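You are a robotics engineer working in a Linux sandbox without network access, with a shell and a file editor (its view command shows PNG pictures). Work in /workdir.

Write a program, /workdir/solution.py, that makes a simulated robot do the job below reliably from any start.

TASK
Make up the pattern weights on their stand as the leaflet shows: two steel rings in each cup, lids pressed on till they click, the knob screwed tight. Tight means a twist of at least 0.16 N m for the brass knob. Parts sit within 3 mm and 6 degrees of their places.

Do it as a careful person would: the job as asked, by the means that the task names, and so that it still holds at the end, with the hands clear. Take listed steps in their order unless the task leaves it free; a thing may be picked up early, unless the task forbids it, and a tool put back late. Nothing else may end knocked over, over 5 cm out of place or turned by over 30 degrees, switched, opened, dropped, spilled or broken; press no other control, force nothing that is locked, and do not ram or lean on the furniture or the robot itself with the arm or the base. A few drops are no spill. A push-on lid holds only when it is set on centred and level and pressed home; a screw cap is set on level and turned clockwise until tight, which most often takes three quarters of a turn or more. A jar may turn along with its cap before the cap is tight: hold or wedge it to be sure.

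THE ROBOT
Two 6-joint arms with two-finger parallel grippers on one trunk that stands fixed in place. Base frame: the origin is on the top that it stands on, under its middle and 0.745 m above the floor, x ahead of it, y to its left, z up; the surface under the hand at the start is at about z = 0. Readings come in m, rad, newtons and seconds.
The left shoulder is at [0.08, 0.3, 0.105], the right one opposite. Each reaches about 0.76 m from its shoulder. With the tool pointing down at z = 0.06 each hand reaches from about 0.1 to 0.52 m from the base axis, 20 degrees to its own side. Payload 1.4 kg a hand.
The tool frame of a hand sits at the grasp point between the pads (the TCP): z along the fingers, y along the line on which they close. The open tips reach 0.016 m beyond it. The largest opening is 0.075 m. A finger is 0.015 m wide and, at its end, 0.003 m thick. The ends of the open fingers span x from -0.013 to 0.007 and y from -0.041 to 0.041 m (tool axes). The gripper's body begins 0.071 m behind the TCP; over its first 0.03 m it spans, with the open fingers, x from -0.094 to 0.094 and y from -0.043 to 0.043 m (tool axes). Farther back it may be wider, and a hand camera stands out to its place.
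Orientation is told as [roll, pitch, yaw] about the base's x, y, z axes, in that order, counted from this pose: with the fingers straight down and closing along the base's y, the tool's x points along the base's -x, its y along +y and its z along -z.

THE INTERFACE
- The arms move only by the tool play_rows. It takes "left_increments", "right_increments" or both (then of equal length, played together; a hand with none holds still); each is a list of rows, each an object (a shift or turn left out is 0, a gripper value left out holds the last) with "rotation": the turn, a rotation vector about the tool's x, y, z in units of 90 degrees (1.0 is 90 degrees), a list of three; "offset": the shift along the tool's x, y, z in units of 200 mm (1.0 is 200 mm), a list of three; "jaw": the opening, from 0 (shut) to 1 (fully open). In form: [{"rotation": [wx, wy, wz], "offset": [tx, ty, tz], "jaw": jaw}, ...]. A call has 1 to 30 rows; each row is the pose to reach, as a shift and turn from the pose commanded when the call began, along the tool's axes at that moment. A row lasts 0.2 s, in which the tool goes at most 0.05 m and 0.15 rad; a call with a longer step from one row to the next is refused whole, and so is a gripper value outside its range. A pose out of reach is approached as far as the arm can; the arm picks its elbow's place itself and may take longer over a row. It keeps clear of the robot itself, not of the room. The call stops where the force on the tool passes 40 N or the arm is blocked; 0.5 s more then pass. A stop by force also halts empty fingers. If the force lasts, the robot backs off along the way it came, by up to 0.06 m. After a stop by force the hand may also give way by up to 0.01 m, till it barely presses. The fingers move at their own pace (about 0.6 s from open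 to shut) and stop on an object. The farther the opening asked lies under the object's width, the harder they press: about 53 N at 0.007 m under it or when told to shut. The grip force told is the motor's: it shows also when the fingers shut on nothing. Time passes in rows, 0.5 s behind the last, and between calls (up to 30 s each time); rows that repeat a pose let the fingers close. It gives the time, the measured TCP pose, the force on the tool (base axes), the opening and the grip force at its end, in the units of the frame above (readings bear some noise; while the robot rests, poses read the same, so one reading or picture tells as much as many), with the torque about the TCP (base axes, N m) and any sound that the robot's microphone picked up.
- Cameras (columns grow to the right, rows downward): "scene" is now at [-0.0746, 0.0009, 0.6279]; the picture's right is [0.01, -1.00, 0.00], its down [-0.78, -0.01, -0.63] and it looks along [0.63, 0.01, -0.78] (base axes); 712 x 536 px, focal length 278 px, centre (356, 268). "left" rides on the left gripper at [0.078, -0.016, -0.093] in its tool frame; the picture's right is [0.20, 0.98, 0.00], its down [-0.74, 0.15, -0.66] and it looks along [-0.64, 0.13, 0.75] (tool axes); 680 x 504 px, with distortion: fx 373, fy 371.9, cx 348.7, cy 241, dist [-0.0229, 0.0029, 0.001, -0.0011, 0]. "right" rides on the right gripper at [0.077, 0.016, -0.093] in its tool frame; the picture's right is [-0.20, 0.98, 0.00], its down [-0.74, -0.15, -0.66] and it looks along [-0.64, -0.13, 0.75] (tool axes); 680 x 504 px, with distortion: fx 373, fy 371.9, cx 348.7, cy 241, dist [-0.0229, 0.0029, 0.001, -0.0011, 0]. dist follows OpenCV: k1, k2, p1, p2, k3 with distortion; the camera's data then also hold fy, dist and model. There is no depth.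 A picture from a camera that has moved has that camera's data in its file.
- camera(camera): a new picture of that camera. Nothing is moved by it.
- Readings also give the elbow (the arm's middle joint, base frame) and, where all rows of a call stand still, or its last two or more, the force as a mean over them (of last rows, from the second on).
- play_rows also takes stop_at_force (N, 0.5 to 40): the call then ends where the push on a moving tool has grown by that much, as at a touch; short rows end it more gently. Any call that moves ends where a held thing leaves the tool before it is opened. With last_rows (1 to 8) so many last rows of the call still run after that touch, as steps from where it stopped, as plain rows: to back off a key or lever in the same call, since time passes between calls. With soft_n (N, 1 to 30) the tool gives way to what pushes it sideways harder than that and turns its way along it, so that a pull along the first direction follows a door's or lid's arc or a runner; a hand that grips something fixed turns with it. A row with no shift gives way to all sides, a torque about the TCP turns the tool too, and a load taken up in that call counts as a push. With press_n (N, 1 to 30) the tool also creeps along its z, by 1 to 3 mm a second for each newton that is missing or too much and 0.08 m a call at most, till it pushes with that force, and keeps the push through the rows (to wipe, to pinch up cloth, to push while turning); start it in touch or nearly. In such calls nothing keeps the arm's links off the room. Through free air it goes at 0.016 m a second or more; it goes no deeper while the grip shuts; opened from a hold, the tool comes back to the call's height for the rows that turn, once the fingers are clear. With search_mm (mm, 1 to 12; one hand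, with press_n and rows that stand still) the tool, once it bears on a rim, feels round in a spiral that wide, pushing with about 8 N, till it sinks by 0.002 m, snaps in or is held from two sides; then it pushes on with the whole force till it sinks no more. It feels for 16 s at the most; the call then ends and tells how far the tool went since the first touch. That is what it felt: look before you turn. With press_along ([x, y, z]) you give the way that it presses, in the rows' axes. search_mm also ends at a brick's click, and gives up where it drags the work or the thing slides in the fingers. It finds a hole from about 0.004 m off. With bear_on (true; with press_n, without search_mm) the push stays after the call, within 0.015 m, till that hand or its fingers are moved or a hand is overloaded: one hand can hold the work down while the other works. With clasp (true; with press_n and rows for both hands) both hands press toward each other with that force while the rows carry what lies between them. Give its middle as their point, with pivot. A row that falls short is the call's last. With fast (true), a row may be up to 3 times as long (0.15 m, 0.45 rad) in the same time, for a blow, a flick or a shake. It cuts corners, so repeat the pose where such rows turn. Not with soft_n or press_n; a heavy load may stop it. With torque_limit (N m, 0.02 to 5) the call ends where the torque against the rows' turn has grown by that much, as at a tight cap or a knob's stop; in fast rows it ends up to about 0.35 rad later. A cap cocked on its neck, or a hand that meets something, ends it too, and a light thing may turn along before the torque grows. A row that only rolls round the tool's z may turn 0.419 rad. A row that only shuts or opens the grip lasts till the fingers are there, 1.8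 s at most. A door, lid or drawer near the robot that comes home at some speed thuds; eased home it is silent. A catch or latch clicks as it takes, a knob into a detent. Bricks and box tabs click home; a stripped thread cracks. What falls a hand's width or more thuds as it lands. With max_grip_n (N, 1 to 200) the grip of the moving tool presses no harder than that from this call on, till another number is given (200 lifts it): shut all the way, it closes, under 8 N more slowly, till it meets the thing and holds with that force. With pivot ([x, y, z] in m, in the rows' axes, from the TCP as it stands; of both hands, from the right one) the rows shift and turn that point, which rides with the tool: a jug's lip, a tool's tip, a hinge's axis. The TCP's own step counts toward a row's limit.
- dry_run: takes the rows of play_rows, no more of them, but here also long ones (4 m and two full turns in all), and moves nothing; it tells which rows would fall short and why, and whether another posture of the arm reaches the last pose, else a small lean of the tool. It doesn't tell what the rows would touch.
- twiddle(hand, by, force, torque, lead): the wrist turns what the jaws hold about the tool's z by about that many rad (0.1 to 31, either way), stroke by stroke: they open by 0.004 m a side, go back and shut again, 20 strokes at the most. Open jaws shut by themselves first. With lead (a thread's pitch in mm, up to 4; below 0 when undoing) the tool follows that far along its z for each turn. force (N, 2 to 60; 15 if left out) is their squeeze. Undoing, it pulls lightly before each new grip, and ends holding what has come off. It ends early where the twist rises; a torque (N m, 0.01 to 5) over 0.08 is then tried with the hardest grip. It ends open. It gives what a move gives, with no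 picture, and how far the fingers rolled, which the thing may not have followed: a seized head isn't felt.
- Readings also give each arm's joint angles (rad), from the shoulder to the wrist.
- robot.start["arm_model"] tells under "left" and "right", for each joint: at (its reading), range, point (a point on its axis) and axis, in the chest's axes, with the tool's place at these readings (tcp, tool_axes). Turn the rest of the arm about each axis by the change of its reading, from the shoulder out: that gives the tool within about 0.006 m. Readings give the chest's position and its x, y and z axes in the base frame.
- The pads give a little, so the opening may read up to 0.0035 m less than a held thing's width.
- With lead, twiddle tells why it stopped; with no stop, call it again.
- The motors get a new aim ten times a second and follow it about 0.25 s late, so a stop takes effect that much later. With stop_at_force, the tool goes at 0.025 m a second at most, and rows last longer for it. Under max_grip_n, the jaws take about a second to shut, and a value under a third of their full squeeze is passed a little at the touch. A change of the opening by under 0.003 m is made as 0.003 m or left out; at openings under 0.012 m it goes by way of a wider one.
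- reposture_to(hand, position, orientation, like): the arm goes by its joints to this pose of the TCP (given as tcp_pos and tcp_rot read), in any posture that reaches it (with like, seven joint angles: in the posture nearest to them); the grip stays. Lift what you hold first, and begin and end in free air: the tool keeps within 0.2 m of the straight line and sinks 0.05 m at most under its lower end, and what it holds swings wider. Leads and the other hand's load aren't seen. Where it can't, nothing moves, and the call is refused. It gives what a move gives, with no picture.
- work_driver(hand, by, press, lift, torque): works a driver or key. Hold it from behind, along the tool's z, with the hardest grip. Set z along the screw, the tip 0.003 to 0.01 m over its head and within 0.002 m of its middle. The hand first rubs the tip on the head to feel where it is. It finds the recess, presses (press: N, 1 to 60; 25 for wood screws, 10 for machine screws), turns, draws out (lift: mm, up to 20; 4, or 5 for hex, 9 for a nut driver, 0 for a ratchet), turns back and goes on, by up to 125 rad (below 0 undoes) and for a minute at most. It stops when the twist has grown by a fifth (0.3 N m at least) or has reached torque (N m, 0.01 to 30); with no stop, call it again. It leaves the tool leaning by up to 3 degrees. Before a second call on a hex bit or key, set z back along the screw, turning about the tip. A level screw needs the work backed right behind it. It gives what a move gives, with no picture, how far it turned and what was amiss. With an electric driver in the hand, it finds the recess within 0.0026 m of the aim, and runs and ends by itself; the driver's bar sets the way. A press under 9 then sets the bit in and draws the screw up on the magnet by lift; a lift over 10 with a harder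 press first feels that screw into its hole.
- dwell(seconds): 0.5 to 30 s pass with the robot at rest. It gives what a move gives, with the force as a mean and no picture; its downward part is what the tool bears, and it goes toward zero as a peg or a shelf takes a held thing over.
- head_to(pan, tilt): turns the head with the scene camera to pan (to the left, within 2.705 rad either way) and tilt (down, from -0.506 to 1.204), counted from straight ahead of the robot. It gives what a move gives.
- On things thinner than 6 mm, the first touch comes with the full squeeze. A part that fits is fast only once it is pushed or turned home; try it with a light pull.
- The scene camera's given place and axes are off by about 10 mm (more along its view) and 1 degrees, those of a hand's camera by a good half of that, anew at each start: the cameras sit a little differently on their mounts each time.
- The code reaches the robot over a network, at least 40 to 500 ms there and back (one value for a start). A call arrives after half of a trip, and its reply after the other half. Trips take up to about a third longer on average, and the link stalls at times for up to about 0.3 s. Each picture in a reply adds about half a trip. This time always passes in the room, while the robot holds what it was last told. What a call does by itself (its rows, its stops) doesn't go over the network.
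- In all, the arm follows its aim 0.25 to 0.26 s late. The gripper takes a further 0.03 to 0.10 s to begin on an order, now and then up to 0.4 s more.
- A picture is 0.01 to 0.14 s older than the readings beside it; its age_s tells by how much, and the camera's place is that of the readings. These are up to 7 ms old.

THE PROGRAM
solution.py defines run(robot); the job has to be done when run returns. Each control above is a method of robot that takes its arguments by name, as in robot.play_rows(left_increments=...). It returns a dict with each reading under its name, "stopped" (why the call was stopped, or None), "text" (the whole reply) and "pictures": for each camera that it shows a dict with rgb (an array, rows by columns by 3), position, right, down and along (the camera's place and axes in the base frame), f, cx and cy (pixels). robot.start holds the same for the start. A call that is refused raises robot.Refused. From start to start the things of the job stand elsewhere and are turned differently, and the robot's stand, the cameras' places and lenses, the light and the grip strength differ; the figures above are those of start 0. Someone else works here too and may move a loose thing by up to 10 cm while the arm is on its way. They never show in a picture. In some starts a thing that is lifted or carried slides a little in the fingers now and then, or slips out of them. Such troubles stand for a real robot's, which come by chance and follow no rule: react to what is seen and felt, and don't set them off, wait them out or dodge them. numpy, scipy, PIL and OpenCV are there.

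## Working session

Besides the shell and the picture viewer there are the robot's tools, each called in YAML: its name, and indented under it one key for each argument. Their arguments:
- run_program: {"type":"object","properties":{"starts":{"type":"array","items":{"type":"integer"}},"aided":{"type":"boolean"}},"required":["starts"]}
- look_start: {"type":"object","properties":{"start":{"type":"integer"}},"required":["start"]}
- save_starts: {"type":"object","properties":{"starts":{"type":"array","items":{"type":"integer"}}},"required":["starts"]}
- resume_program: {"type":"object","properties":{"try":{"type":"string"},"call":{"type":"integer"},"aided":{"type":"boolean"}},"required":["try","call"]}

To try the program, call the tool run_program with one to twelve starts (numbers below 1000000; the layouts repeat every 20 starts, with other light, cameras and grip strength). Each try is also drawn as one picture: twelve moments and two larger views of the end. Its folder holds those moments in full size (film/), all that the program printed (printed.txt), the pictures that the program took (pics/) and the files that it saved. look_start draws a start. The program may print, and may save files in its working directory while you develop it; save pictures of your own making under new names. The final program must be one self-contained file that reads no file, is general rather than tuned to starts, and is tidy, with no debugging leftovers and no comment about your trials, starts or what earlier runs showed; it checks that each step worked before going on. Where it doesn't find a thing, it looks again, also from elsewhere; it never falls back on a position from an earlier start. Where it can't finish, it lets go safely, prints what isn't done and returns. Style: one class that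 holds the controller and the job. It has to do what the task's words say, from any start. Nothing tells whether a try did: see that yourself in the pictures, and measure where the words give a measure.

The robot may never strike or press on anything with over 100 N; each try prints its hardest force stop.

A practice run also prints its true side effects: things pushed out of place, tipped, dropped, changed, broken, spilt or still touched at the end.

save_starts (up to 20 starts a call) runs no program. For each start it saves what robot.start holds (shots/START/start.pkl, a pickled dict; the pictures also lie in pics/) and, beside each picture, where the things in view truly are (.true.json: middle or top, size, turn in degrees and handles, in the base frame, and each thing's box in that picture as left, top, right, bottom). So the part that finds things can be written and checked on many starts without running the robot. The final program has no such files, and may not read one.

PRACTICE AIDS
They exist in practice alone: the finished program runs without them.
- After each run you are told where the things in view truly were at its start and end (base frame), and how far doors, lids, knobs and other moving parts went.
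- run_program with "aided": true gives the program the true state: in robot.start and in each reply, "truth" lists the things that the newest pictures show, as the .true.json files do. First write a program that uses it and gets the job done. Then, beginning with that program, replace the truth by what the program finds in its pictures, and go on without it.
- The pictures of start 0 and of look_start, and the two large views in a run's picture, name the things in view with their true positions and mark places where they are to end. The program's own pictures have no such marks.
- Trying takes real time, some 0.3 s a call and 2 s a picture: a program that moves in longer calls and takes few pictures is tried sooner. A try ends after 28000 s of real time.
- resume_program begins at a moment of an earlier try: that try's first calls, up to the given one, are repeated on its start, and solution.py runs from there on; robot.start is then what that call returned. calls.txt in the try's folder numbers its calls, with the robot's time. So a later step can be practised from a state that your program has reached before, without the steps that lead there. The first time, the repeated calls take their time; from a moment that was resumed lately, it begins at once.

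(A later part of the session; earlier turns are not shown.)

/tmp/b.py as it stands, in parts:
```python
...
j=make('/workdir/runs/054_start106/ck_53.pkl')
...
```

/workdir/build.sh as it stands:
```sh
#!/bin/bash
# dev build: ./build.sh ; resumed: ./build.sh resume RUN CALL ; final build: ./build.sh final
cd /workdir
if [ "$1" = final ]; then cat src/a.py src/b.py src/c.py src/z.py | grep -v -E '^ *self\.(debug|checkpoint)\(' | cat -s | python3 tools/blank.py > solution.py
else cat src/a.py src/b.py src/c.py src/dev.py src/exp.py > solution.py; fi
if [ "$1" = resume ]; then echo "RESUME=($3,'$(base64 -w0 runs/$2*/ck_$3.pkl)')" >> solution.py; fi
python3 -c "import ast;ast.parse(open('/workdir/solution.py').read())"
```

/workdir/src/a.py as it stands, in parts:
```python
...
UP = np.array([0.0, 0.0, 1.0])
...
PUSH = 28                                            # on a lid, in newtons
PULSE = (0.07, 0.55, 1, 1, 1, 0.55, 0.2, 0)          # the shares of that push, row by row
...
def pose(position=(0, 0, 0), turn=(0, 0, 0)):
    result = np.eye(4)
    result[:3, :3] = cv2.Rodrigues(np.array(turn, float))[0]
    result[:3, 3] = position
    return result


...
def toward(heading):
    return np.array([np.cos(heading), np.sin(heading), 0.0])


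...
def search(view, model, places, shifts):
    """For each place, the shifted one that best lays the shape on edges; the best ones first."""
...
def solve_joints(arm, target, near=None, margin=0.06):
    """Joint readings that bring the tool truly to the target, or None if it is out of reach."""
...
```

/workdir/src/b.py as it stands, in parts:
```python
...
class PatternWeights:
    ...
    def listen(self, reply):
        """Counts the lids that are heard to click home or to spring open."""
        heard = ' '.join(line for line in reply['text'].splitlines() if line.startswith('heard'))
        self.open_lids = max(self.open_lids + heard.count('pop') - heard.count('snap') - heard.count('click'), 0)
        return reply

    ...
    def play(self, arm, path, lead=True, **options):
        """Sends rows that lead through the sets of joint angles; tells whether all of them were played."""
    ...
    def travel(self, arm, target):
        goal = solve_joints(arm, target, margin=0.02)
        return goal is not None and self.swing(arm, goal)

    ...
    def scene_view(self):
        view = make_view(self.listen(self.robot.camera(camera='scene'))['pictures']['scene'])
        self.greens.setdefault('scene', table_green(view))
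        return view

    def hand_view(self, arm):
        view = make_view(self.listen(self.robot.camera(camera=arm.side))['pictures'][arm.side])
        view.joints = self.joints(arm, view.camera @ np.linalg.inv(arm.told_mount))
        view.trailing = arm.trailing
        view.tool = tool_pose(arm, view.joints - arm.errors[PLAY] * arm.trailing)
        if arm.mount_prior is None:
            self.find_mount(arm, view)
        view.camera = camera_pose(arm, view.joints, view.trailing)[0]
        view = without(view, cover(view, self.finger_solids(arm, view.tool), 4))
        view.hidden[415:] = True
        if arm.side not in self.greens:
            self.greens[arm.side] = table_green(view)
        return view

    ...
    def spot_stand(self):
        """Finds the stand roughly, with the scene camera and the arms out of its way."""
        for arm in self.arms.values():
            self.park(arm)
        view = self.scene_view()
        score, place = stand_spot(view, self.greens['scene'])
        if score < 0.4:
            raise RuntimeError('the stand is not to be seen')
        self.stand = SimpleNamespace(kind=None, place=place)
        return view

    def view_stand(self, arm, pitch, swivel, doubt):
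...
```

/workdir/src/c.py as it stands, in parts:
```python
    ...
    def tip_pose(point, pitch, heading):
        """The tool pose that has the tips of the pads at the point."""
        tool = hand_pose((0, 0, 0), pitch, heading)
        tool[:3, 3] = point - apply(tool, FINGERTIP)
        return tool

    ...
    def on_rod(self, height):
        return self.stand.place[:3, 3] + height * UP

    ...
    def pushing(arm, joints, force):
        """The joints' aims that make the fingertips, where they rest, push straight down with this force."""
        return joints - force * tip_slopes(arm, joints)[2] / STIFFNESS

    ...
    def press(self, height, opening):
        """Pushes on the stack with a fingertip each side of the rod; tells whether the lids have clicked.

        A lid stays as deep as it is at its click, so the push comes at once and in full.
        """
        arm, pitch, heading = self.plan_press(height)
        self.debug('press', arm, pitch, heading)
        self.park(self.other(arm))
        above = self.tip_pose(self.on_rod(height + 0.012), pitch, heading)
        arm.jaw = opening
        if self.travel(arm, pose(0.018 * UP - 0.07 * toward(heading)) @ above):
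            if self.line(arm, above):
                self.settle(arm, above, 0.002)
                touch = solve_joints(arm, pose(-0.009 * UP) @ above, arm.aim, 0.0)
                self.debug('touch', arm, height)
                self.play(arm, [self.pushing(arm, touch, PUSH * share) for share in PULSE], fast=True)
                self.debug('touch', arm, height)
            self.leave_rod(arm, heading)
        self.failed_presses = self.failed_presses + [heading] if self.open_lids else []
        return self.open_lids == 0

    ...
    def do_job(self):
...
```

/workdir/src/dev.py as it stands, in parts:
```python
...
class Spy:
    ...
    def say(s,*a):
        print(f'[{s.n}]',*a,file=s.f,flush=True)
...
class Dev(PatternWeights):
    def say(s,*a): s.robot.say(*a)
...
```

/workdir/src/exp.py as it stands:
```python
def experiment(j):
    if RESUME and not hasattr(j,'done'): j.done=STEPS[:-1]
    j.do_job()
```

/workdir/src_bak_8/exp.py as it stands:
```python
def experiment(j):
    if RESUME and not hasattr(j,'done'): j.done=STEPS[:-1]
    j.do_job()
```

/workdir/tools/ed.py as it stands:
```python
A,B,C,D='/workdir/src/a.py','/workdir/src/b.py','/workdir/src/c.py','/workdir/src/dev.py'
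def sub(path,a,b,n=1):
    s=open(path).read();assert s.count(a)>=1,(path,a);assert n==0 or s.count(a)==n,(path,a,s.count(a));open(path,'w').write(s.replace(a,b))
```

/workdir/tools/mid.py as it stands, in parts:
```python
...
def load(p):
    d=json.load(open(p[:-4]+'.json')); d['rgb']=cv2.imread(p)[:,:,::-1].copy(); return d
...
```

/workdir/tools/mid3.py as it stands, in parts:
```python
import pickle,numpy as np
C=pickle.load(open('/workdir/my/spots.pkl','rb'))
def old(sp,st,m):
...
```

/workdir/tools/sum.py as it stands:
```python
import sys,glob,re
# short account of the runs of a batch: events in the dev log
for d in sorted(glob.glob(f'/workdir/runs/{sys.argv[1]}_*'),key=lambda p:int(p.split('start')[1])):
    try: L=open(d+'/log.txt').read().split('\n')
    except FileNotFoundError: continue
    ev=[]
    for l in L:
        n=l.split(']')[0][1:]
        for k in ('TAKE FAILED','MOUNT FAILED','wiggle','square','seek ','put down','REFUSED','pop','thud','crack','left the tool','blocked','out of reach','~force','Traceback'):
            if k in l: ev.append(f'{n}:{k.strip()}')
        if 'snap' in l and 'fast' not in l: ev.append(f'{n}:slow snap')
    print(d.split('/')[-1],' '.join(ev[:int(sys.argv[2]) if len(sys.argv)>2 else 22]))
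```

```bash
cd /workdir && cat src/dev.py
```

```text
import pickle, time, traceback, os, base64, copy
RESUME=None
np.set_printoptions(suppress=True, precision=1, linewidth=200)
NAMES={'cup':'weight cup','lid':'weight lid','ring':'steel ring','pincushion':'ring pincushion','knob':'brass knob'}
class Spy:
    def __init__(s,robot):
        s.robot=robot;s.start=robot.start;s.Refused=robot.Refused;s.n=0;s.log=[];s.truth=robot.start.get('truth',[]);s.f=open('log.txt','w');s.pk=open('log2.pkl','wb');pickle.dump(robot.start,s.pk);s.last=robot.start;s.truths=list(s.truth)
    def say(s,*a):
        print(f'[{s.n}]',*a,file=s.f,flush=True)
    def __getattr__(s,k):
        def call(**kw):
            r=getattr(s.robot,k)(**kw);s.n+=1
            if 'truth' in r: s.truth=r['truth'];s.truths+=r['truth']*bool(r.get('pictures'))
            if k=='camera': pickle.dump((s.n,k,kw,r,s.last,{h:(a.trailing,a.held) for h,a in s.j.arms.items()}),s.pk);s.pk.flush()
            elif k!='dry_run':
                s.last=r
                ex=[l for l in r['text'].split('\n') if not l.startswith(('left','right','time','chest','head','stopped','stops so')) or 'reach' in l]
                if ex or r['stopped']: s.say('  !',k,{a:b for a,b in kw.items() if 'incre' not in a},r['stopped'],ex)
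            return r
        return call
def overlay(view,fits,name,image=None):
    im=cv2.resize((view.image if image is None else image).astype(np.uint8)[:,:,::-1],None,fx=2,fy=2,interpolation=cv2.INTER_CUBIC)
    for fit in fits:
        for m in fit.matches:
            if m.view.camera is view.camera:
                for u,w in zip(project(view,apply(fit.place,m.points)),m.weights):
                    cv2.circle(im,tuple((u*2+.5).round().astype(int).tolist()),1,(0,255,0) if w>.3 else (0,0,255),-1)
    cv2.imwrite(name,im[::-1,::-1])
class Dev(PatternWeights):
    def say(s,*a): s.robot.say(*a)
    def find_mount(s,arm,view):
        super().find_mount(arm,view);s.say('mount',arm.side,arm.errors[9:]*1e3)
    def parts_in(s,view,green,doubt,lost=None):
        r=super().parts_in(view,green,doubt,lost);s.say(' parts',' '.join('%s:%.2f'%(n,f.quality)+('(%d,%d,%d t%d)'%(*f.place[:3,3]*1e3,np.degrees(tilt_of(f.place))) if lost and (tilt_of(f.place)>.1 or f.place[2,3]>.012) else '') for n,f in r));return r
    def fit_stand(s,view,*a,**k):
        f=super().fit_stand(view,*a,**k);s.say(' stand q %.2f n %d'%(f.quality,f.count),(f.place[:3,3]-s.stand.place[:3,3])*1e3);return f
    def sight(s,arm,view,fits):
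        overlay(view,[f for t,f in fits],f'o{s.robot.n:03d}.jpg');super().sight(arm,view,fits)
        s.say('sight',arm.side,len(s.sightings[-1].pairs),'deg',np.degrees(arm.errors[:6]),'mm',arm.errors[6:9]*1e3,'jit',s.sightings[-1].jitter*1e3)
    def true_of(s,name,p,pool=None):
        c=[t for t in (s.robot.truths[::-1] if pool is None else pool) if t['name']==NAMES.get(name.split()[-1],name)]
        return min(c,key=lambda t:round(np.linalg.norm(np.array(t['centre'][:2])-p[:2])/.03)) if c else None
    def report(s):
        for t in s.things+[s.stand]:
            n=getattr(t,'name','weight stand');q=s.true_of(n,t.place[:3,3])
            s.say('  map',n,t.place[:2,3]*1e3,*((((t.place[:2,3]-q['centre'][:2])*1e3),'%.1f'%np.degrees(wrap(yaw_of(t.place)-np.radians(q['yaw']),SIXTH))) if q else ()))
    def checkpoint(s,label=''):
        pickle.dump({k:([] if k=='sightings' else v) for k,v in s.__dict__.items() if k not in('robot','reply','mapped')},open(f'ck_{s.robot.n}.pkl','wb'));s.say('checkpoint',label,s.reply['time'])
    def tr(s,name,p=None):
        q=s.true_of(name,s.stand.place[:3,3] if p is None else p,s.robot.truth);return (np.array(q['centre'])*1e3,q['yaw'],q['tilt']) if q else None
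    def stack(s):
        return [(t['name'].split()[-1],*(np.array(t['centre'])*1e3).round().astype(int).tolist(),t['yaw'],t['tilt']) for t in sorted(s.robot.truth,key=lambda t:t['centre'][2]*('stand' not in t['name'])) if flat_distance(t['centre'],s.stand.place[:3,3])<.02]
def run(robot):
    spy=Spy(robot);t0=time.time()
    if RESUME:
        j=Dev.__new__(Dev);j.__dict__.update(pickle.loads(base64.b64decode(RESUME[1])));j.robot=spy;j.reply=robot.start;spy.n=RESUME[0]
    else: j=Dev(spy)
    spy.j=j
    for t in j.things: t.kind=KINDS[t.name]
    try: experiment(j)
    except Exception:
        spy.say(traceback.format_exc());print(traceback.format_exc()[-600:])
    spy.say('end',spy.last['time'],time.time()-t0)
def _debug(s,what,*a):
    if what=='miss':
        view,part,stand=a;eye=s.arms['left' if flat_distance(view.camera[:3,3],s.tool(s.arms['left'])[:3,3])<.135 and np.abs(view.joints-s.joints(s.arms['left'])).max()<.05 else 'right'];overlay(view,[part,stand],f'o{s.robot.n:03d}{eye.side[0]}.jpg')
        s.say('  view',eye.side,'q %.2f/%d %.2f/%d'%(part.quality,part.count,stand.quality,stand.count),'d',(part.place[:3,3]-apply(stand.place,ROD_TOP*UP))*1e3,'stand',(stand.place-s.stand.place)[:3,3]*1e3,'tilt %.1f'%np.degrees(tilt_of(part.place)))
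    if what=='hover':
        view,thing,fit=a;overlay(view,[fit],f'o{s.robot.n:03d}.jpg');s.say('  hover',thing.name,'q %.2f'%fit.quality,(fit.place-thing.place)[:3,3]*1e3,'blend',(blend((thing.place[:3,3],MAP_CERTAINTY),sighted(view,fit.place[:3,3]))-thing.place[:3,3])*1e3)
    if what=='placed':
        t=a[0];q=s.tr(t.name,t.place[:3,3]);s.say('  placed',t.place[:3,3]*1e3,'minus true',t.place[:2,3]*1e3-q[0][:2] if q else None)
    if what=='grip':
        arm,thing,T=a;h=yaw_of(T)+np.pi;s.say('  grip lag (fwd,left,up)',(s.tool(arm)-T)[:3,3]@upright(UP,h)[:3,:3]*1e3,'tip z %.1f'%(apply(s.tool(arm),FINGERTIP)[2]*1e3),s.reply[arm.side+'_force'])
    if what=='inspect':
        arm,view,fit,h=a;overlay(view,[fit],f'o{s.robot.n:03d}i.jpg');s.say('  inspect q %.2f/%d'%(fit.quality,fit.count),(fit.place[:3,3]-s.on_rod(h))*1e3,'yaw %.1f tilt %.1f'%(np.degrees(wrap(yaw_of(fit.place)-yaw_of(s.stand.place),SIXTH)),np.degrees(tilt_of(fit.place))),s.stack()[:1],s.stack()[-3:])
    if what=='say': s.say('  ',*a)
    if what=='knob':
        arm,tag=a;T=s.tool(arm);s.say('  ',tag,'h %.1f'%np.degrees(s.heading_now(arm)),'tip',(apply(T,FINGERTIP)-s.on_rod(0))*1e3,'hh %.1f'%(s.held_height(arm)*1e3) if arm.held else '','Tz',s.reply[arm.side+'_torque'][2],'o',s.opening(arm),' '.join('%s%d:%d'%(t[0][0],t[3],t[4]) for t in s.stack() if t[0] not in('ring','lid')))
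    if what=='touch': s.say('  touch',(apply(s.tool(a[0]),FINGERTIP)-s.on_rod(a[1]))*1e3,s.reply[a[0].side+'_force'])
    if what=='press': s.say('  press',a[0].side,*a[1:])
    if what=='aim':
        arm,miss,part=a;s.say('  aim',miss*1e3,'bias',arm.held.bias*1e3,'in_hand',arm.held.in_hand[:3,3]*1e3,'true',s.stack()[:1],s.stack()[-1:])
    if what=='lower':
        arm,ok,T=a;s.say('  lower',ok,'lag',(s.tool(arm)-T)[:3,3]*1e3,'tip z %.1f'%(apply(s.tool(arm),FINGERTIP)[2]*1e3),s.reply[arm.side+'_force'])
Dev.debug=_debug
Dev.trays=[np.array([.3,.3,0]),np.array([.3,-.3,0])];Dev.failed_grips=[];Dev.failed_presses=[];Dev.cup_turn=0.;Dev.open_lids=0
def _calibrate(s):
    if s.stand: return
    PatternWeights.calibrate(s);s.report();s.checkpoint('calibrated')
Dev.calibrate=_calibrate
def _settle(s,arm,T,*a):
    n=s.robot.n;r=PatternWeights.settle(s,arm,T,*a);s.say('  settle',s.robot.n-n,(s.tool(arm)-T)[:3,3]*1e3);return r
Dev.settle=_settle
Dev.fit_stand=PatternWeights.fit_stand
def _play(s,arm,path,*a,**k):
    try: r=PatternWeights.play(s,arm,path,*a,**k)
    except s.robot.Refused:
        s.say('REFUSED',arm.side,'joints',s.joints(arm)*100,'path',path[0]*100,path[-1]*100,'\n'+''.join(traceback.format_stack()[-5:-1]));raise
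    off=s.joints(arm)-path[-1];f=max(np.linalg.norm(s.reply[h+'_force']) for h in s.arms)
    if np.abs(off).max()>.06 or VERBOSE: s.say('  ~play',arm.side,len(path),'from',path[0]*100,'to',path[-1]*100,'off',off*100)
    if f>9: s.say('  ~force',arm.side,s.reply['left_force'],s.reply['right_force'],traceback.extract_stack()[-2].name,traceback.extract_stack()[-3].name)
    return r
Dev.play=_play
VERBOSE=False
```

```bash
cd /workdir && cat > tools/presses.py <<'EOF'
import sys,glob,re,ast,numpy as np
rows=[]
def vec(l): return [float(x) for x in re.search(r'\[([^\]]*)\]',l.split(']',1)[1]).group(1).split()]
for d in sorted(glob.glob('/workdir/runs/0[67]*')):
    try: L=open(d+'/log.txt').read().split('\n')
    except FileNotFoundError: continue
    insp=None
    for i,l in enumerate(L):
        if '  inspect q' in l: insp=l
        if '   press ' in l and insp:
            seg=[]
            for m in L[i+1:]:
                if 'checkpoint' in m or '   press ' in m or 'square' in m: break
                seg.append(m)
            t=[vec(m) for m in seg if '  touch' in m]
            if len(t)<2: continue
            slow=any('snap' in m and 'fast' not in m for m in seg); fast=any('snap' in m and 'fast' in m for m in seg)
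            lid0=re.findall(r"\('lid', -?\d+, -?\d+, (\d+)",insp)
            nxt=next((m for m in L[i+1:] if '  inspect q' in m),'')
            lid1=re.findall(r"\('lid', -?\d+, -?\d+, (\d+)",nxt)
            rows.append((d.split('/')[-1],l.split()[2],float(l.split()[3]),vec(insp)[2],t[0][2],t[1][2],slow,fast,lid0[-1:] ,lid1[-1:]))
print(len(rows),'slow',sum(r[6] for r in rows))
for r in rows:
    z=int(r[9][0]) if r[9] else 0
    if r[6] or z in(53,87,88,122,123,124) or not r[7]: print(*r)
a=np.array([r[3:6] for r in rows if not r[6]])
print(np.percentile(a,[1,10,50,90,99],axis=0).round(1))
EOF
python3 tools/presses.py
```

```text
237 slow 4
061_start130 right 0.6 1.6 9.8 4.1 True False ['122'] ['122']
065_start152 right 0.6 3.1 8.7 3.0 True False ['88'] ['88']
065_start152 right 0.6 4.0 11.2 3.9 False True ['123'] ['122']
070_start172 right 0.6 5.0 7.9 5.1 True False ['88'] ['88']
070_start172 right 0.6 5.5 8.5 4.7 True False ['123'] ['123']
[[-2.1  9.7  1.6]
 [ 0.4 10.6  3.4]
 [ 2.  11.9  5.2]
 [ 3.3 13.2  8.9]
 [ 5.  14.1 12.2]]
```

```bash
cd /workdir && cp -r src src_bak_10 && python3 - <<'EOF'
import sys; sys.path.insert(0,'tools')
from ed import *
sub(C,'''        above = self.tip_pose(self.on_rod(height + 0.012), pitch, heading)
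        arm.jaw = opening
        if self.travel(arm, pose(0.018 * UP - 0.07 * toward(heading)) @ above):''','''        above = self.tip_pose(self.on_rod(height + 0.019), pitch, heading)
        arm.jaw = opening
        if self.travel(arm, pose(0.011 * UP - 0.07 * toward(heading)) @ above):''')
sub(C,'''                touch = solve_joints(arm, pose(-0.009 * UP) @ above, arm.aim, 0.0)
''','''                near, touch = (solve_joints(arm, pose(-drop * UP) @ above, arm.aim, 0.0) for drop in (0.007, 0.016))
''')
sub(C,'''self.play(arm, [self.pushing(arm, touch, PUSH * share) for share in PULSE], fast=True)''','''self.play(arm, [near] + [self.pushing(arm, touch, PUSH * share) for share in PULSE], fast=True)''')
EOF
./build.sh; grep -n -E "blocked|out of reach|~force" -B3 -A2 runs/070_start17[37]/log.txt runs/070_start183/log.txt | cut -c1-260
```

```text
runs/070_start173/log.txt-107-[177]   press right 0.92 1.009457187413519
runs/070_start173/log.txt-108-[184]   settle 2 [-1.4  1.2  0.3]
runs/070_start173/log.txt-109-[184]   touch [-1.5  1.3 12.3] [0.6, 1.6, 0.0]
runs/070_start173/log.txt:110:[185]   ! play_rows {'fast': True} stopped in row 6 (right hand): the arm was blocked (hand on something outside); the commanded pose is now the measured one ['heard: snap']
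runs/070_start173/log.txt-111-[185]   touch [-3.4 -1.8  4.4] [-0.5, -0.8, -0.4]
runs/070_start173/log.txt-112-[186]   ~play right 3 from [102.7  35.8 176.6   7.2 157.4   0.1] to [102.7  34.3 173.4  11.8 157.4   0.1] off [-0.2  3.  -1.6  7.9 -0.4 -0.1]
--
runs/070_start177/log.txt-5-[12] sight left 4 deg [ 0.  -0.6  0.3  3.4  2.  -2.2] mm [11.9 -5.7 -0.8] jit [-0.1 -0.2 -0.1 -1.4  0.6 -0. ]
runs/070_start177/log.txt-6-[14]  parts wooden cup:0.97 purple cup:0.99 purple lid:1.00 white lid:0.99 white cup:0.84 wooden lid:0.96
runs/070_start177/log.txt-7-[14] sight left 6 deg [ 0.   0.8  0.5  1.7  2.2 -1. ] mm [ 6.8 -5.4  3.7] jit [-0.1  0.2 -0.1  0.3  0.3  1.7]
runs/070_start177/log.txt:8:[16]   ! play_rows {} None ["left hand out of reach, approached as far as the arm can: row 8 (row 8: the arm would meet the robot's body; short by 0.004 m and 0.035 rad)"]
runs/070_start177/log.txt-9-[16]   ~play left 40 from [ -57.9  -49.1  209.5  137.5  126.1 -116.5] to [ 86.3 -68.5 240.2 144.1 217.9 169.8] off [-1.   0.2 -2.9 -1.7 -4.  -9.6]
runs/070_start177/log.txt-10-[19] sight left 1 deg [ 0.   0.8  0.5  1.5  2.3 -1.1] mm [ 6.5 -5.6  4.3] jit [ 0.   0.   0.1 -0.  -0.6 -0. ]
--
runs/070_start183/log.txt-308-[519]   lower True lag [ 0.8 -0.2  4. ] tip z 164.9 [0.2, 0.1, 2.7]
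runs/070_start183/log.txt-309-[520]    set h 50.8 tip [  0.5  -0.1 164.9] hh -4.0 Tz 0.01 o 0.0273 s83:-95 c37:-155 c72:145 c106:-94 p140:-11 k171:-1
runs/070_start183/log.txt-310-[521]    turned h 11.2 tip [ -0.3  -0.5 164.3] hh -4.6 Tz 0.05 o 0.0273 s83:-95 c37:-155 c72:145 c106:-94 p140:-11 k170:-41
runs/070_start183/log.txt:311:[522]   ~force right [0.7, -1.1, -0.2] [1.9, -1.8, -8.8] line shift
runs/070_start183/log.txt-312-[522]    pulled h 11.0 tip [ -1.1  -0.3 164.7] hh -4.2 Tz 0.08 o 0.0273 s83:-95 c37:-155 c72:145 c106:-94 p140:-11 k170:-41
runs/070_start183/log.txt-313-[524] checkpoint knob started 1385.8
```

run_program:
  starts: [172,152,130,170,192,190,197,181,186,189]
  aided: true

```text
start 172: the program ran to its end; ended at 1821 s after 625 calls; force stops 0; side effects: none; picture: runs/071_start172/film.png
truly, at the start (base frame, m): weight stand middle [0.338, 0.108, 0.083], turned -90.0 degrees; weight cup middle [0.322, 0.354, 0.018], turned -98.0 degrees; steel ring middle [0.281, -0.051, 0.009], turned -90.0 degrees; steel ring middle [0.376, -0.052, 0.009], turned -90.0 degrees; steel ring middle [0.281, -0.123, 0.009], turned -90.0 degrees; steel ring middle [0.376, -0.124, 0.009], turned -90.0 degrees; weight cup middle [0.335, 0.445, 0.018], turned -98.0 degrees; steel ring middle [0.28, -0.195, 0.009], turned -90.0 degrees; steel ring middle [0.375, -0.196, 0.009], turned -90.0 degrees; ring pincushion middle [0.375, -0.265, 0.018], turned -90.0 degrees; weight lid middle [0.434, 0.431, 0.012], turned -98.0 degrees; weight lid middle [0.421, 0.34, 0.012], turned -98.0 degrees; weight lid middle [0.447, 0.522, 0.012], turned -98.0 degrees; brass knob middle [0.28, -0.264, 0.015], turned -90.0 degrees; cup tray middle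 [0.384, 0.438, 0.007], turned -98.0 degrees; ring tray middle [0.331, -0.157, 0.007], turned -90.0 degrees
truly, at the end (base frame, m): weight stand middle [0.338, 0.108, 0.083], turned -90.0 degrees; weight cup middle [0.338, 0.108, 0.037], turned -149.0 degrees; weight cup middle [0.338, 0.108, 0.072], turned 150.0 degrees; weight cup middle [0.338, 0.108, 0.106], turned 151.0 degrees; ring pincushion middle [0.338, 0.108, 0.14], turned -39.0 degrees; weight lid middle [0.338, 0.108, 0.052], turned 150.0 degrees; weight lid middle [0.338, 0.108, 0.086], turned -149.0 degrees; weight lid middle [0.338, 0.108, 0.121], turned 151.0 degrees; brass knob middle [0.338, 0.108, 0.165], turned -19.0 degrees; cup tray middle [0.384, 0.438, 0.007], turned -98.0 degrees; ring tray middle [0.331, -0.156, 0.007], turned -90.0 degrees

start 152: the program ran to its end; ended at 1817 s after 648 calls; force stops 0; side effects: none; picture: runs/071_start152/film.png
truly, at the start (base frame, m): weight stand middle [0.338, 0.108, 0.083], turned -90.0 degrees; weight cup middle [0.322, 0.354, 0.018], turned -98.0 degrees; steel ring middle [0.281, -0.051, 0.009], turned -90.0 degrees; steel ring middle [0.376, -0.052, 0.009], turned -90.0 degrees; steel ring middle [0.281, -0.123, 0.009], turned -90.0 degrees; steel ring middle [0.376, -0.124, 0.009], turned -90.0 degrees; weight cup middle [0.335, 0.445, 0.018], turned -98.0 degrees; steel ring middle [0.28, -0.195, 0.009], turned -90.0 degrees; steel ring middle [0.375, -0.196, 0.009], turned -90.0 degrees; ring pincushion middle [0.375, -0.265, 0.018], turned -90.0 degrees; weight lid middle [0.434, 0.431, 0.012], turned -98.0 degrees; weight lid middle [0.421, 0.34, 0.012], turned -98.0 degrees; weight lid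 middle [0.447, 0.522, 0.012], turned -98.0 degrees; brass knob middle [0.28, -0.264, 0.015], turned -90.0 degrees; cup tray middle [0.384, 0.438, 0.007], turned -98.0 degrees; ring tray middle [0.331, -0.157, 0.007], turned -90.0 degrees
truly, at the end (base frame, m): weight stand middle [0.338, 0.108, 0.083], turned -90.0 degrees; weight cup middle [0.338, 0.108, 0.037], turned -149.0 degrees; weight cup middle [0.338, 0.108, 0.072], turned 151.0 degrees; weight cup middle [0.338, 0.108, 0.106], turned 151.0 degrees; ring pincushion middle [0.338, 0.107, 0.14], turned -39.0 degrees; weight lid middle [0.338, 0.108, 0.052], turned 151.0 degrees; weight lid middle [0.338, 0.108, 0.086], turned -149.0 degrees; weight lid middle [0.338, 0.108, 0.121], turned 151.0 degrees; brass knob middle [0.338, 0.108, 0.165], turned -20.0 degrees; cup tray middle [0.384, 0.438, 0.007], turned -98.0 degrees; ring tray middle [0.331, -0.156, 0.007], turned -90.0 degrees

start 130: the program ran to its end; ended at 1805 s after 618 calls; force stops 0; side effects: none; picture: runs/071_start130/film.png
truly, at the start (base frame, m): weight stand middle [0.333, 0.073, 0.083], turned -92.0 degrees; weight cup middle [0.29, 0.289, 0.018], turned -73.0 degrees; steel ring middle [0.296, -0.096, 0.009], turned -101.0 degrees; steel ring middle [0.389, -0.114, 0.009], turned -101.0 degrees; steel ring middle [0.283, -0.167, 0.009], turned -101.0 degrees; steel ring middle [0.376, -0.184, 0.009], turned -101.0 degrees; weight cup middle [0.264, 0.377, 0.018], turned -73.0 degrees; steel ring middle [0.269, -0.237, 0.009], turned -101.0 degrees; steel ring middle [0.363, -0.255, 0.009], turned -101.0 degrees; ring pincushion middle [0.35, -0.323, 0.018], turned -101.0 degrees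; weight lid middle [0.36, 0.405, 0.012], turned -73.0 degrees; weight lid middle [0.386, 0.317, 0.012], turned -73.0 degrees; brass knob middle [0.257, -0.305, 0.015], turned -101.0 degrees; ring tray middle [0.326, -0.208, 0.007], turned -101.0 degrees; cup tray middle [0.312, 0.391, 0.007], turned -73.0 degrees; pattern weight set leaflet middle [0.577, 0.075, 0.133], turned -90.0 degrees
truly, at the end (base frame, m): weight stand middle [0.333, 0.073, 0.083], turned -92.0 degrees; weight cup middle [0.334, 0.073, 0.037], turned -92.0 degrees; weight cup middle [0.333, 0.073, 0.072], turned 148.0 degrees; weight cup middle [0.333, 0.074, 0.106], turned 148.0 degrees; ring pincushion middle [0.334, 0.073, 0.14], turned -48.0 degrees; weight lid middle [0.334, 0.073, 0.052], turned 148.0 degrees; weight lid middle [0.333, 0.073, 0.086], turned -152.0 degrees; weight lid middle [0.333, 0.074, 0.121], turned -152.0 degrees; brass knob middle [0.333, 0.073, 0.165], turned -9.0 degrees; cup tray middle [0.312, 0.391, 0.007], turned -73.0 degrees; ring tray middle [0.326, -0.208, 0.007], turned -101.0 degrees

start 170: the program ran to its end; ended at 1576 s after 577 calls; force stops 0; side effects: none; picture: runs/071_start170/film.png
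truly, at the start (base frame, m): weight stand middle [0.333, 0.073, 0.083], turned -92.0 degrees; weight cup middle [0.29, 0.289, 0.018], turned -73.0 degrees; steel ring middle [0.296, -0.096, 0.009], turned -101.0 degrees; steel ring middle [0.389, -0.114, 0.009], turned -101.0 degrees; steel ring middle [0.283, -0.167, 0.009], turned -101.0 degrees; steel ring middle [0.376, -0.184, 0.009], turned -101.0 degrees; weight cup middle [0.264, 0.377, 0.018], turned -73.0 degrees; steel ring middle [0.269, -0.237, 0.009], turned -101.0 degrees; steel ring middle [0.363, -0.255, 0.009], turned -101.0 degrees; ring pincushion middle [0.35, -0.323, 0.018], turned -101.0 degrees; weight lid middle [0.36, 0.405, 0.012], turned -73.0 degrees; weight lid middle [0.386, 0.317, 0.012], turned -73.0 degrees; weight lid middle [0.333, 0.494, 0.012], turned -73.0 degrees; brass knob middle [0.257, -0.305, 0.015], turned -101.0 degrees; ring tray middle [0.326, -0.208, 0.007], turned -101.0 degrees; cup tray middle [0.312, 0.391, 0.007], turned -73.0 degrees
truly, at the end (base frame, m): weight stand middle [0.333, 0.073, 0.083], turned -92.0 degrees; weight cup middle [0.333, 0.074, 0.037], turned -152.0 degrees; weight cup middle [0.334, 0.073, 0.072], turned 148.0 degrees; weight cup middle [0.334, 0.073, 0.106], turned 148.0 degrees; ring pincushion middle [0.333, 0.073, 0.14], turned -42.0 degrees; weight lid middle [0.333, 0.074, 0.052], turned -151.0 degrees; weight lid middle [0.334, 0.073, 0.086], turned -152.0 degrees; weight lid middle [0.334, 0.073, 0.121], turned -152.0 degrees; brass knob middle [0.333, 0.073, 0.165], turned -9.0 degrees; cup tray middle [0.312, 0.391, 0.007], turned -73.0 degrees; ring tray middle [0.326, -0.208, 0.007], turned -101.0 degrees

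start 192: the program ran to its end; ended at 1494 s after 551 calls; force stops 0; side effects: none; picture: runs/071_start192/film.png
truly, at the start (base frame, m): weight stand middle [0.338, 0.108, 0.083], turned -90.0 degrees; weight cup middle [0.322, 0.354, 0.018], turned -98.0 degrees; steel ring middle [0.281, -0.051, 0.009], turned -90.0 degrees; steel ring middle [0.376, -0.052, 0.009], turned -90.0 degrees; steel ring middle [0.281, -0.123, 0.009], turned -90.0 degrees; steel ring middle [0.376, -0.124, 0.009], turned -90.0 degrees; weight cup middle [0.335, 0.445, 0.018], turned -98.0 degrees; steel ring middle [0.28, -0.195, 0.009], turned -90.0 degrees; steel ring middle [0.375, -0.196, 0.009], turned -90.0 degrees; ring pincushion middle [0.375, -0.265, 0.018], turned -90.0 degrees; weight lid middle [0.434, 0.431, 0.012], turned -98.0 degrees; weight lid middle [0.421, 0.34, 0.012], turned -98.0 degrees; weight lid middle [0.447, 0.522, 0.012], turned -98.0 degrees; brass knob middle [0.28, -0.264, 0.015], turned -90.0 degrees; cup tray middle [0.384, 0.438, 0.007], turned -98.0 degrees; ring tray middle [0.331, -0.157, 0.007], turned -90.0 degrees
truly, at the end (base frame, m): weight stand middle [0.338, 0.108, 0.083], turned -90.0 degrees; weight cup middle [0.338, 0.108, 0.037], turned -149.0 degrees; weight cup middle [0.338, 0.108, 0.072], turned 151.0 degrees; weight cup middle [0.337, 0.108, 0.106], turned 153.0 degrees; ring pincushion middle [0.338, 0.108, 0.14], turned -31.0 degrees; weight lid middle [0.338, 0.108, 0.052], turned 151.0 degrees; weight lid middle [0.338, 0.108, 0.086], turned -149.0 degrees; weight lid middle [0.337, 0.108, 0.121], turned 152.0 degrees; brass knob middle [0.338, 0.108, 0.165], turned -24.0 degrees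; cup tray middle [0.384, 0.438, 0.007], turned -98.0 degrees; ring tray middle [0.331, -0.157, 0.007], turned -90.0 degrees

start 190: the program ran to its end; ended at 1743 s after 640 calls; force stops 0; side effects: none; picture: runs/071_start190/film.png
truly, at the start (base frame, m): weight stand middle [0.333, 0.073, 0.083], turned -92.0 degrees; weight cup middle [0.29, 0.289, 0.018], turned -73.0 degrees; steel ring middle [0.296, -0.096, 0.009], turned -101.0 degrees; steel ring middle [0.389, -0.114, 0.009], turned -101.0 degrees; weight cup middle [0.237, 0.465, 0.018], turned -73.0 degrees; steel ring middle [0.283, -0.167, 0.009], turned -101.0 degrees; steel ring middle [0.376, -0.184, 0.009], turned -101.0 degrees; weight cup middle [0.264, 0.377, 0.018], turned -73.0 degrees; steel ring middle [0.269, -0.237, 0.009], turned -101.0 degrees; steel ring middle [0.363, -0.255, 0.009], turned -101.0 degrees; ring pincushion middle [0.35, -0.323, 0.018], turned -101.0 degrees; weight lid middle [0.36, 0.405, 0.012], turned -73.0 degrees; weight lid middle [0.386, 0.317, 0.012], turned -73.0 degrees; weight lid middle [0.333, 0.494, 0.012], turned -73.0 degrees; brass knob middle [0.257, -0.305, 0.015], turned -101.0 degrees; ring tray middle [0.326, -0.208, 0.007], turned -101.0 degrees
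truly, at the end (base frame, m): weight stand middle [0.333, 0.073, 0.083], turned -92.0 degrees; weight cup middle [0.333, 0.073, 0.037], turned -92.0 degrees; weight cup middle [0.333, 0.074, 0.072], turned 148.0 degrees; weight cup middle [0.333, 0.074, 0.106], turned 148.0 degrees; ring pincushion middle [0.334, 0.073, 0.14], turned -42.0 degrees; weight lid middle [0.333, 0.073, 0.052], turned -153.0 degrees; weight lid middle [0.333, 0.074, 0.086], turned -152.0 degrees; weight lid middle [0.333, 0.074, 0.121], turned -153.0 degrees; brass knob middle [0.333, 0.073, 0.165], turned -8.0 degrees; cup tray middle [0.312, 0.391, 0.007], turned -73.0 degrees; ring tray middle [0.326, -0.208, 0.007], turned -101.0 degrees

start 197: the program ran to its end; ended at 1730 s after 605 calls; force stops 0; side effects: none; picture: runs/071_start197/film.png
truly, at the start (base frame, m): weight stand middle [0.338, 0.038, 0.083], turned -100.0 degrees; weight cup middle [0.267, 0.246, 0.018], turned -81.0 degrees; steel ring middle [0.271, -0.152, 0.009], turned -97.0 degrees; steel ring middle [0.366, -0.164, 0.009], turned -97.0 degrees; steel ring middle [0.263, -0.224, 0.009], turned -97.0 degrees; steel ring middle [0.357, -0.235, 0.009], turned -97.0 degrees; weight cup middle [0.252, 0.337, 0.018], turned -81.0 degrees; steel ring middle [0.254, -0.295, 0.009], turned -97.0 degrees; steel ring middle [0.348, -0.307, 0.009], turned -97.0 degrees; ring pincushion middle [0.34, -0.375, 0.018], turned -97.0 degrees; weight lid middle [0.35, 0.353, 0.012], turned -81.0 degrees; weight lid middle [0.366, 0.262, 0.012], turned -81.0 degrees; weight lid middle [0.335, 0.444, 0.012], turned -81.0 degrees; brass knob middle [0.246, -0.364, 0.015], turned -97.0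 degrees; cup tray middle [0.301, 0.345, 0.007], turned -81.0 degrees; ring tray middle [0.308, -0.263, 0.007], turned -97.0 degrees
truly, at the end (base frame, m): weight stand middle [0.338, 0.038, 0.083], turned -100.0 degrees; weight cup middle [0.338, 0.038, 0.037], turned 141.0 degrees; weight cup middle [0.337, 0.038, 0.072], turned 141.0 degrees; weight cup middle [0.337, 0.038, 0.106], turned 141.0 degrees; ring pincushion middle [0.338, 0.038, 0.14], turned -29.0 degrees; weight lid middle [0.338, 0.038, 0.052], turned -159.0 degrees; weight lid middle [0.337, 0.038, 0.086], turned -159.0 degrees; weight lid middle [0.337, 0.038, 0.121], turned -159.0 degrees; brass knob middle [0.338, 0.038, 0.165], turned 12.0 degrees; cup tray middle [0.301, 0.345, 0.007], turned -81.0 degrees; ring tray middle [0.309, -0.263, 0.007], turned -97.0 degrees

start 181: the program ran to its end; ended at 1512 s after 577 calls; force stops 0; side effects: none; picture: runs/071_start181/film.png
truly, at the start (base frame, m): weight stand middle [0.356, -0.032, 0.083], turned -82.0 degrees; weight cup middle [0.345, 0.164, 0.018], turned -77.0 degrees; steel ring middle [0.325, -0.211, 0.009], turned -85.0 degrees; steel ring middle [0.42, -0.204, 0.009], turned -85.0 degrees; weight cup middle [0.304, 0.344, 0.018], turned -77.0 degrees; steel ring middle [0.331, -0.283, 0.009], turned -85.0 degrees; steel ring middle [0.426, -0.275, 0.009], turned -85.0 degrees; weight cup middle [0.324, 0.254, 0.018], turned -77.0 degrees; steel ring middle [0.337, -0.355, 0.009], turned -85.0 degrees; steel ring middle [0.431, -0.347, 0.009], turned -85.0 degrees; ring pincushion middle [0.437, -0.416, 0.018], turned -85.0 degrees; weight lid middle [0.422, 0.276, 0.012], turned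 -77.0 degrees; weight lid middle [0.442, 0.187, 0.012], turned -77.0 degrees; weight lid middle [0.401, 0.366, 0.012], turned -77.0 degrees; brass knob middle [0.342, -0.423, 0.015], turned -85.0 degrees; cup tray middle [0.373, 0.265, 0.007], turned -77.0 degrees
truly, at the end (base frame, m): weight stand middle [0.356, -0.032, 0.083], turned -82.0 degrees; weight cup middle [0.356, -0.031, 0.037], turned -82.0 degrees; weight cup middle [0.356, -0.031, 0.072], turned -82.0 degrees; weight cup middle [0.356, -0.031, 0.106], turned -141.0 degrees; ring pincushion middle [0.356, -0.032, 0.14], turned -25.0 degrees; weight lid middle [0.356, -0.031, 0.052], turned -142.0 degrees; weight lid middle [0.356, -0.031, 0.086], turned -143.0 degrees; weight lid middle [0.356, -0.031, 0.121], turned -141.0 degrees; brass knob middle [0.356, -0.032, 0.165], turned -19.0 degrees; ring tray middle [0.384, -0.312, 0.007], turned -85.0 degrees; cup tray middle [0.373, 0.265, 0.007], turned -77.0 degrees

start 186: the program ran to its end; ended at 1712 s after 554 calls; force stops 0; side effects: none; picture: runs/071_start186/film.png
truly, at the start (base frame, m): weight stand middle [0.248, -0.024, 0.083], turned -94.0 degrees; weight cup middle [0.198, 0.165, 0.018], turned -94.0 degrees; steel ring middle [0.234, -0.193, 0.009], turned -99.0 degrees; steel ring middle [0.328, -0.209, 0.009], turned -99.0 degrees; weight cup middle [0.212, 0.349, 0.018], turned -94.0 degrees; steel ring middle [0.223, -0.264, 0.009], turned -99.0 degrees; steel ring middle [0.317, -0.28, 0.009], turned -99.0 degrees; weight cup middle [0.205, 0.257, 0.018], turned -94.0 degrees; steel ring middle [0.211, -0.335, 0.009], turned -99.0 degrees; steel ring middle [0.305, -0.351, 0.009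], turned -99.0 degrees; ring pincushion middle [0.294, -0.419, 0.018], turned -99.0 degrees; weight lid middle [0.305, 0.249, 0.012], turned -94.0 degrees; weight lid middle [0.298, 0.158, 0.012], turned -94.0 degrees; weight lid middle [0.312, 0.341, 0.012], turned -94.0 degrees; ring tray middle [0.267, -0.305, 0.007], turned -99.0 degrees; cup tray middle [0.255, 0.253, 0.007], turned -94.0 degrees
truly, at the end (base frame, m): weight stand middle [0.248, -0.024, 0.083], turned -95.0 degrees; weight cup middle [0.249, -0.024, 0.037], turned -153.0 degrees; weight cup middle [0.249, -0.024, 0.072], turned -94.0 degrees; weight cup middle [0.248, -0.024, 0.106], turned 145.0 degrees; ring pincushion middle [0.248, -0.025, 0.14], turned -18.0 degrees; weight lid middle [0.249, -0.024, 0.052], turned 146.0 degrees; weight lid middle [0.249, -0.024, 0.086], turned -153.0 degrees; weight lid middle [0.248, -0.024, 0.121], turned -155.0 degrees; brass knob middle [0.248, -0.024, 0.165], turned 38.0 degrees; ring tray middle [0.267, -0.305, 0.007], turned -99.0 degrees; cup tray middle [0.255, 0.253, 0.007], turned -94.0 degrees

start 189: the program ran to its end; ended at 1755 s after 648 calls; force stops 0; side effects: none; picture: runs/071_start189/film.png
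truly, at the start (base frame, m): weight stand middle [0.34, -0.034, 0.083], turned -97.0 degrees; weight cup middle [0.272, 0.156, 0.018], turned -75.0 degrees; steel ring middle [0.264, -0.208, 0.009], turned -102.0 degrees; steel ring middle [0.357, -0.228, 0.009], turned -102.0 degrees; weight cup middle [0.224, 0.334, 0.018], turned -75.0 degrees; steel ring middle [0.25, -0.279, 0.009], turned -102.0 degrees; steel ring middle [0.343, -0.298, 0.009], turned -102.0 degrees; weight cup middle [0.248, 0.245, 0.018], turned -75.0 degrees; steel ring middle [0.235, -0.349, 0.009], turned -102.0 degrees; steel ring middle [0.328, -0.369, 0.009], turned -102.0 degrees; ring pincushion middle [0.314, -0.436, 0.018], turned -102.0 degrees; weight lid middle [0.345, 0.271, 0.012], turned -75.0 degrees; weight lid middle [0.369, 0.182, 0.012], turned -75.0 degrees; weight lid middle [0.321, 0.36, 0.012], turned -75.0 degrees; cup tray middle [0.296, 0.258, 0.007], turned -75.0 degrees; ring tray middle [0.292, -0.321, 0.007], turned -102.0 degrees
truly, at the end (base frame, m): weight stand middle [0.34, -0.035, 0.083], turned -98.0 degrees; weight cup middle [0.339, -0.035, 0.037], turned -158.0 degrees; weight cup middle [0.339, -0.034, 0.072], turned 142.0 degrees; weight cup middle [0.339, -0.034, 0.106], turned -157.0 degrees; ring pincushion middle [0.339, -0.035, 0.14], turned -31.0 degrees; weight lid middle [0.339, -0.035, 0.052], turned -158.0 degrees; weight lid middle [0.339, -0.034, 0.086], turned -158.0 degrees; weight lid middle [0.339, -0.034, 0.121], turned -158.0 degrees; brass knob middle [0.34, -0.035, 0.165], turned 5.0 degrees; ring tray middle [0.293, -0.321, 0.007], turned -102.0 degrees; cup tray middle [0.296, 0.258, 0.007], turned -75.0 degrees
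```

```bash
cd /workdir; python3 tools/sum.py 071; python3 tools/presses.py | tail -9; grep -h "would meet" runs/071*/log.txt | cut -c1-200; cp -r src src_bak_11
```

```text
071_start130 152:TAKE FAILED 156:seek
071_start152 290:wiggle 332:square 443:wiggle 494:square
071_start170 
071_start172 71:wiggle 327:square 477:square
071_start181 
071_start186 137:TAKE FAILED 141:seek 196:wiggle
071_start189 80:TAKE FAILED 84:seek 382:left the tool 382:TAKE FAILED 387:seek 404:left the tool 404:TAKE FAILED 408:seek
071_start190 67:wiggle 289:wiggle 290:MOUNT FAILED
071_start192 
071_start197 596:left the tool
065_start152 right 0.6 3.1 8.7 3.0 True False ['88'] ['88']
065_start152 right 0.6 4.0 11.2 3.9 False True ['123'] ['122']
070_start172 right 0.6 5.0 7.9 5.1 True False ['88'] ['88']
070_start172 right 0.6 5.5 8.5 4.7 True False ['123'] ['123']
[[-2.1  9.8  1.6]
 [ 0.4 10.6  3.3]
 [ 2.  12.2  5.1]
 [ 3.3 17.6  8.9]
 [ 5.1 19.7 12.3]]
```

```bash
cd /workdir && python3 - <<'EOF'
import pickle,numpy as np
C=pickle.load(open('/workdir/my/spots.pkl','rb'))
print('stand scores',np.percentile([c[2][0] for c in C],[0,5,50]))
import sys; sys.path.insert(0,'tools')
from ed import *
sub(B,'''        view = self.scene_view()
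        score, place = stand_spot(view, self.greens['scene'])
        if score < 0.4:
            raise RuntimeError('the stand is not to be seen')
        self.stand = SimpleNamespace(kind=None, place=place)
        return view
''','''        for view in self.scene_views():
            score, place = stand_spot(view, self.greens['scene'])
            if score > 0.4:
                self.stand = SimpleNamespace(kind=None, place=place)
                return view
        raise RuntimeError('the stand is not to be seen')
''')
sub(B,'''    def hand_view(self, arm):''','''    def scene_views(self):
        """A view as the head stands, then more with it turned to each side and straight ahead."""
        yield self.scene_view()
        for pan in (0.3, -0.3, 0.0):
            self.listen(self.robot.head_to(pan=pan, tilt=0.9))
            yield self.scene_view()

    def hand_view(self, arm):''')
EOF
cat > src/exp_head.py <<'EOF'
def experiment(j):
    global stand_spot
    real=stand_spot;misses=[1+int(abs(j.reply['left_tcp_pos'][0])*1e4)%3]
    def blind(view,green):
        r=real(view,green);j.say('stand spot',r[0],r[1][:3,3]*1e3,'forced misses left',misses[0])
        misses[0]-=1
        return r if misses[0]<0 else (0.0,r[1])
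    stand_spot=blind
    j.do_job()
EOF
cp src/exp_head.py src/exp.py; ./build.sh
```

```text
stand scores [0.60105366 0.79273725 0.92499733]
```

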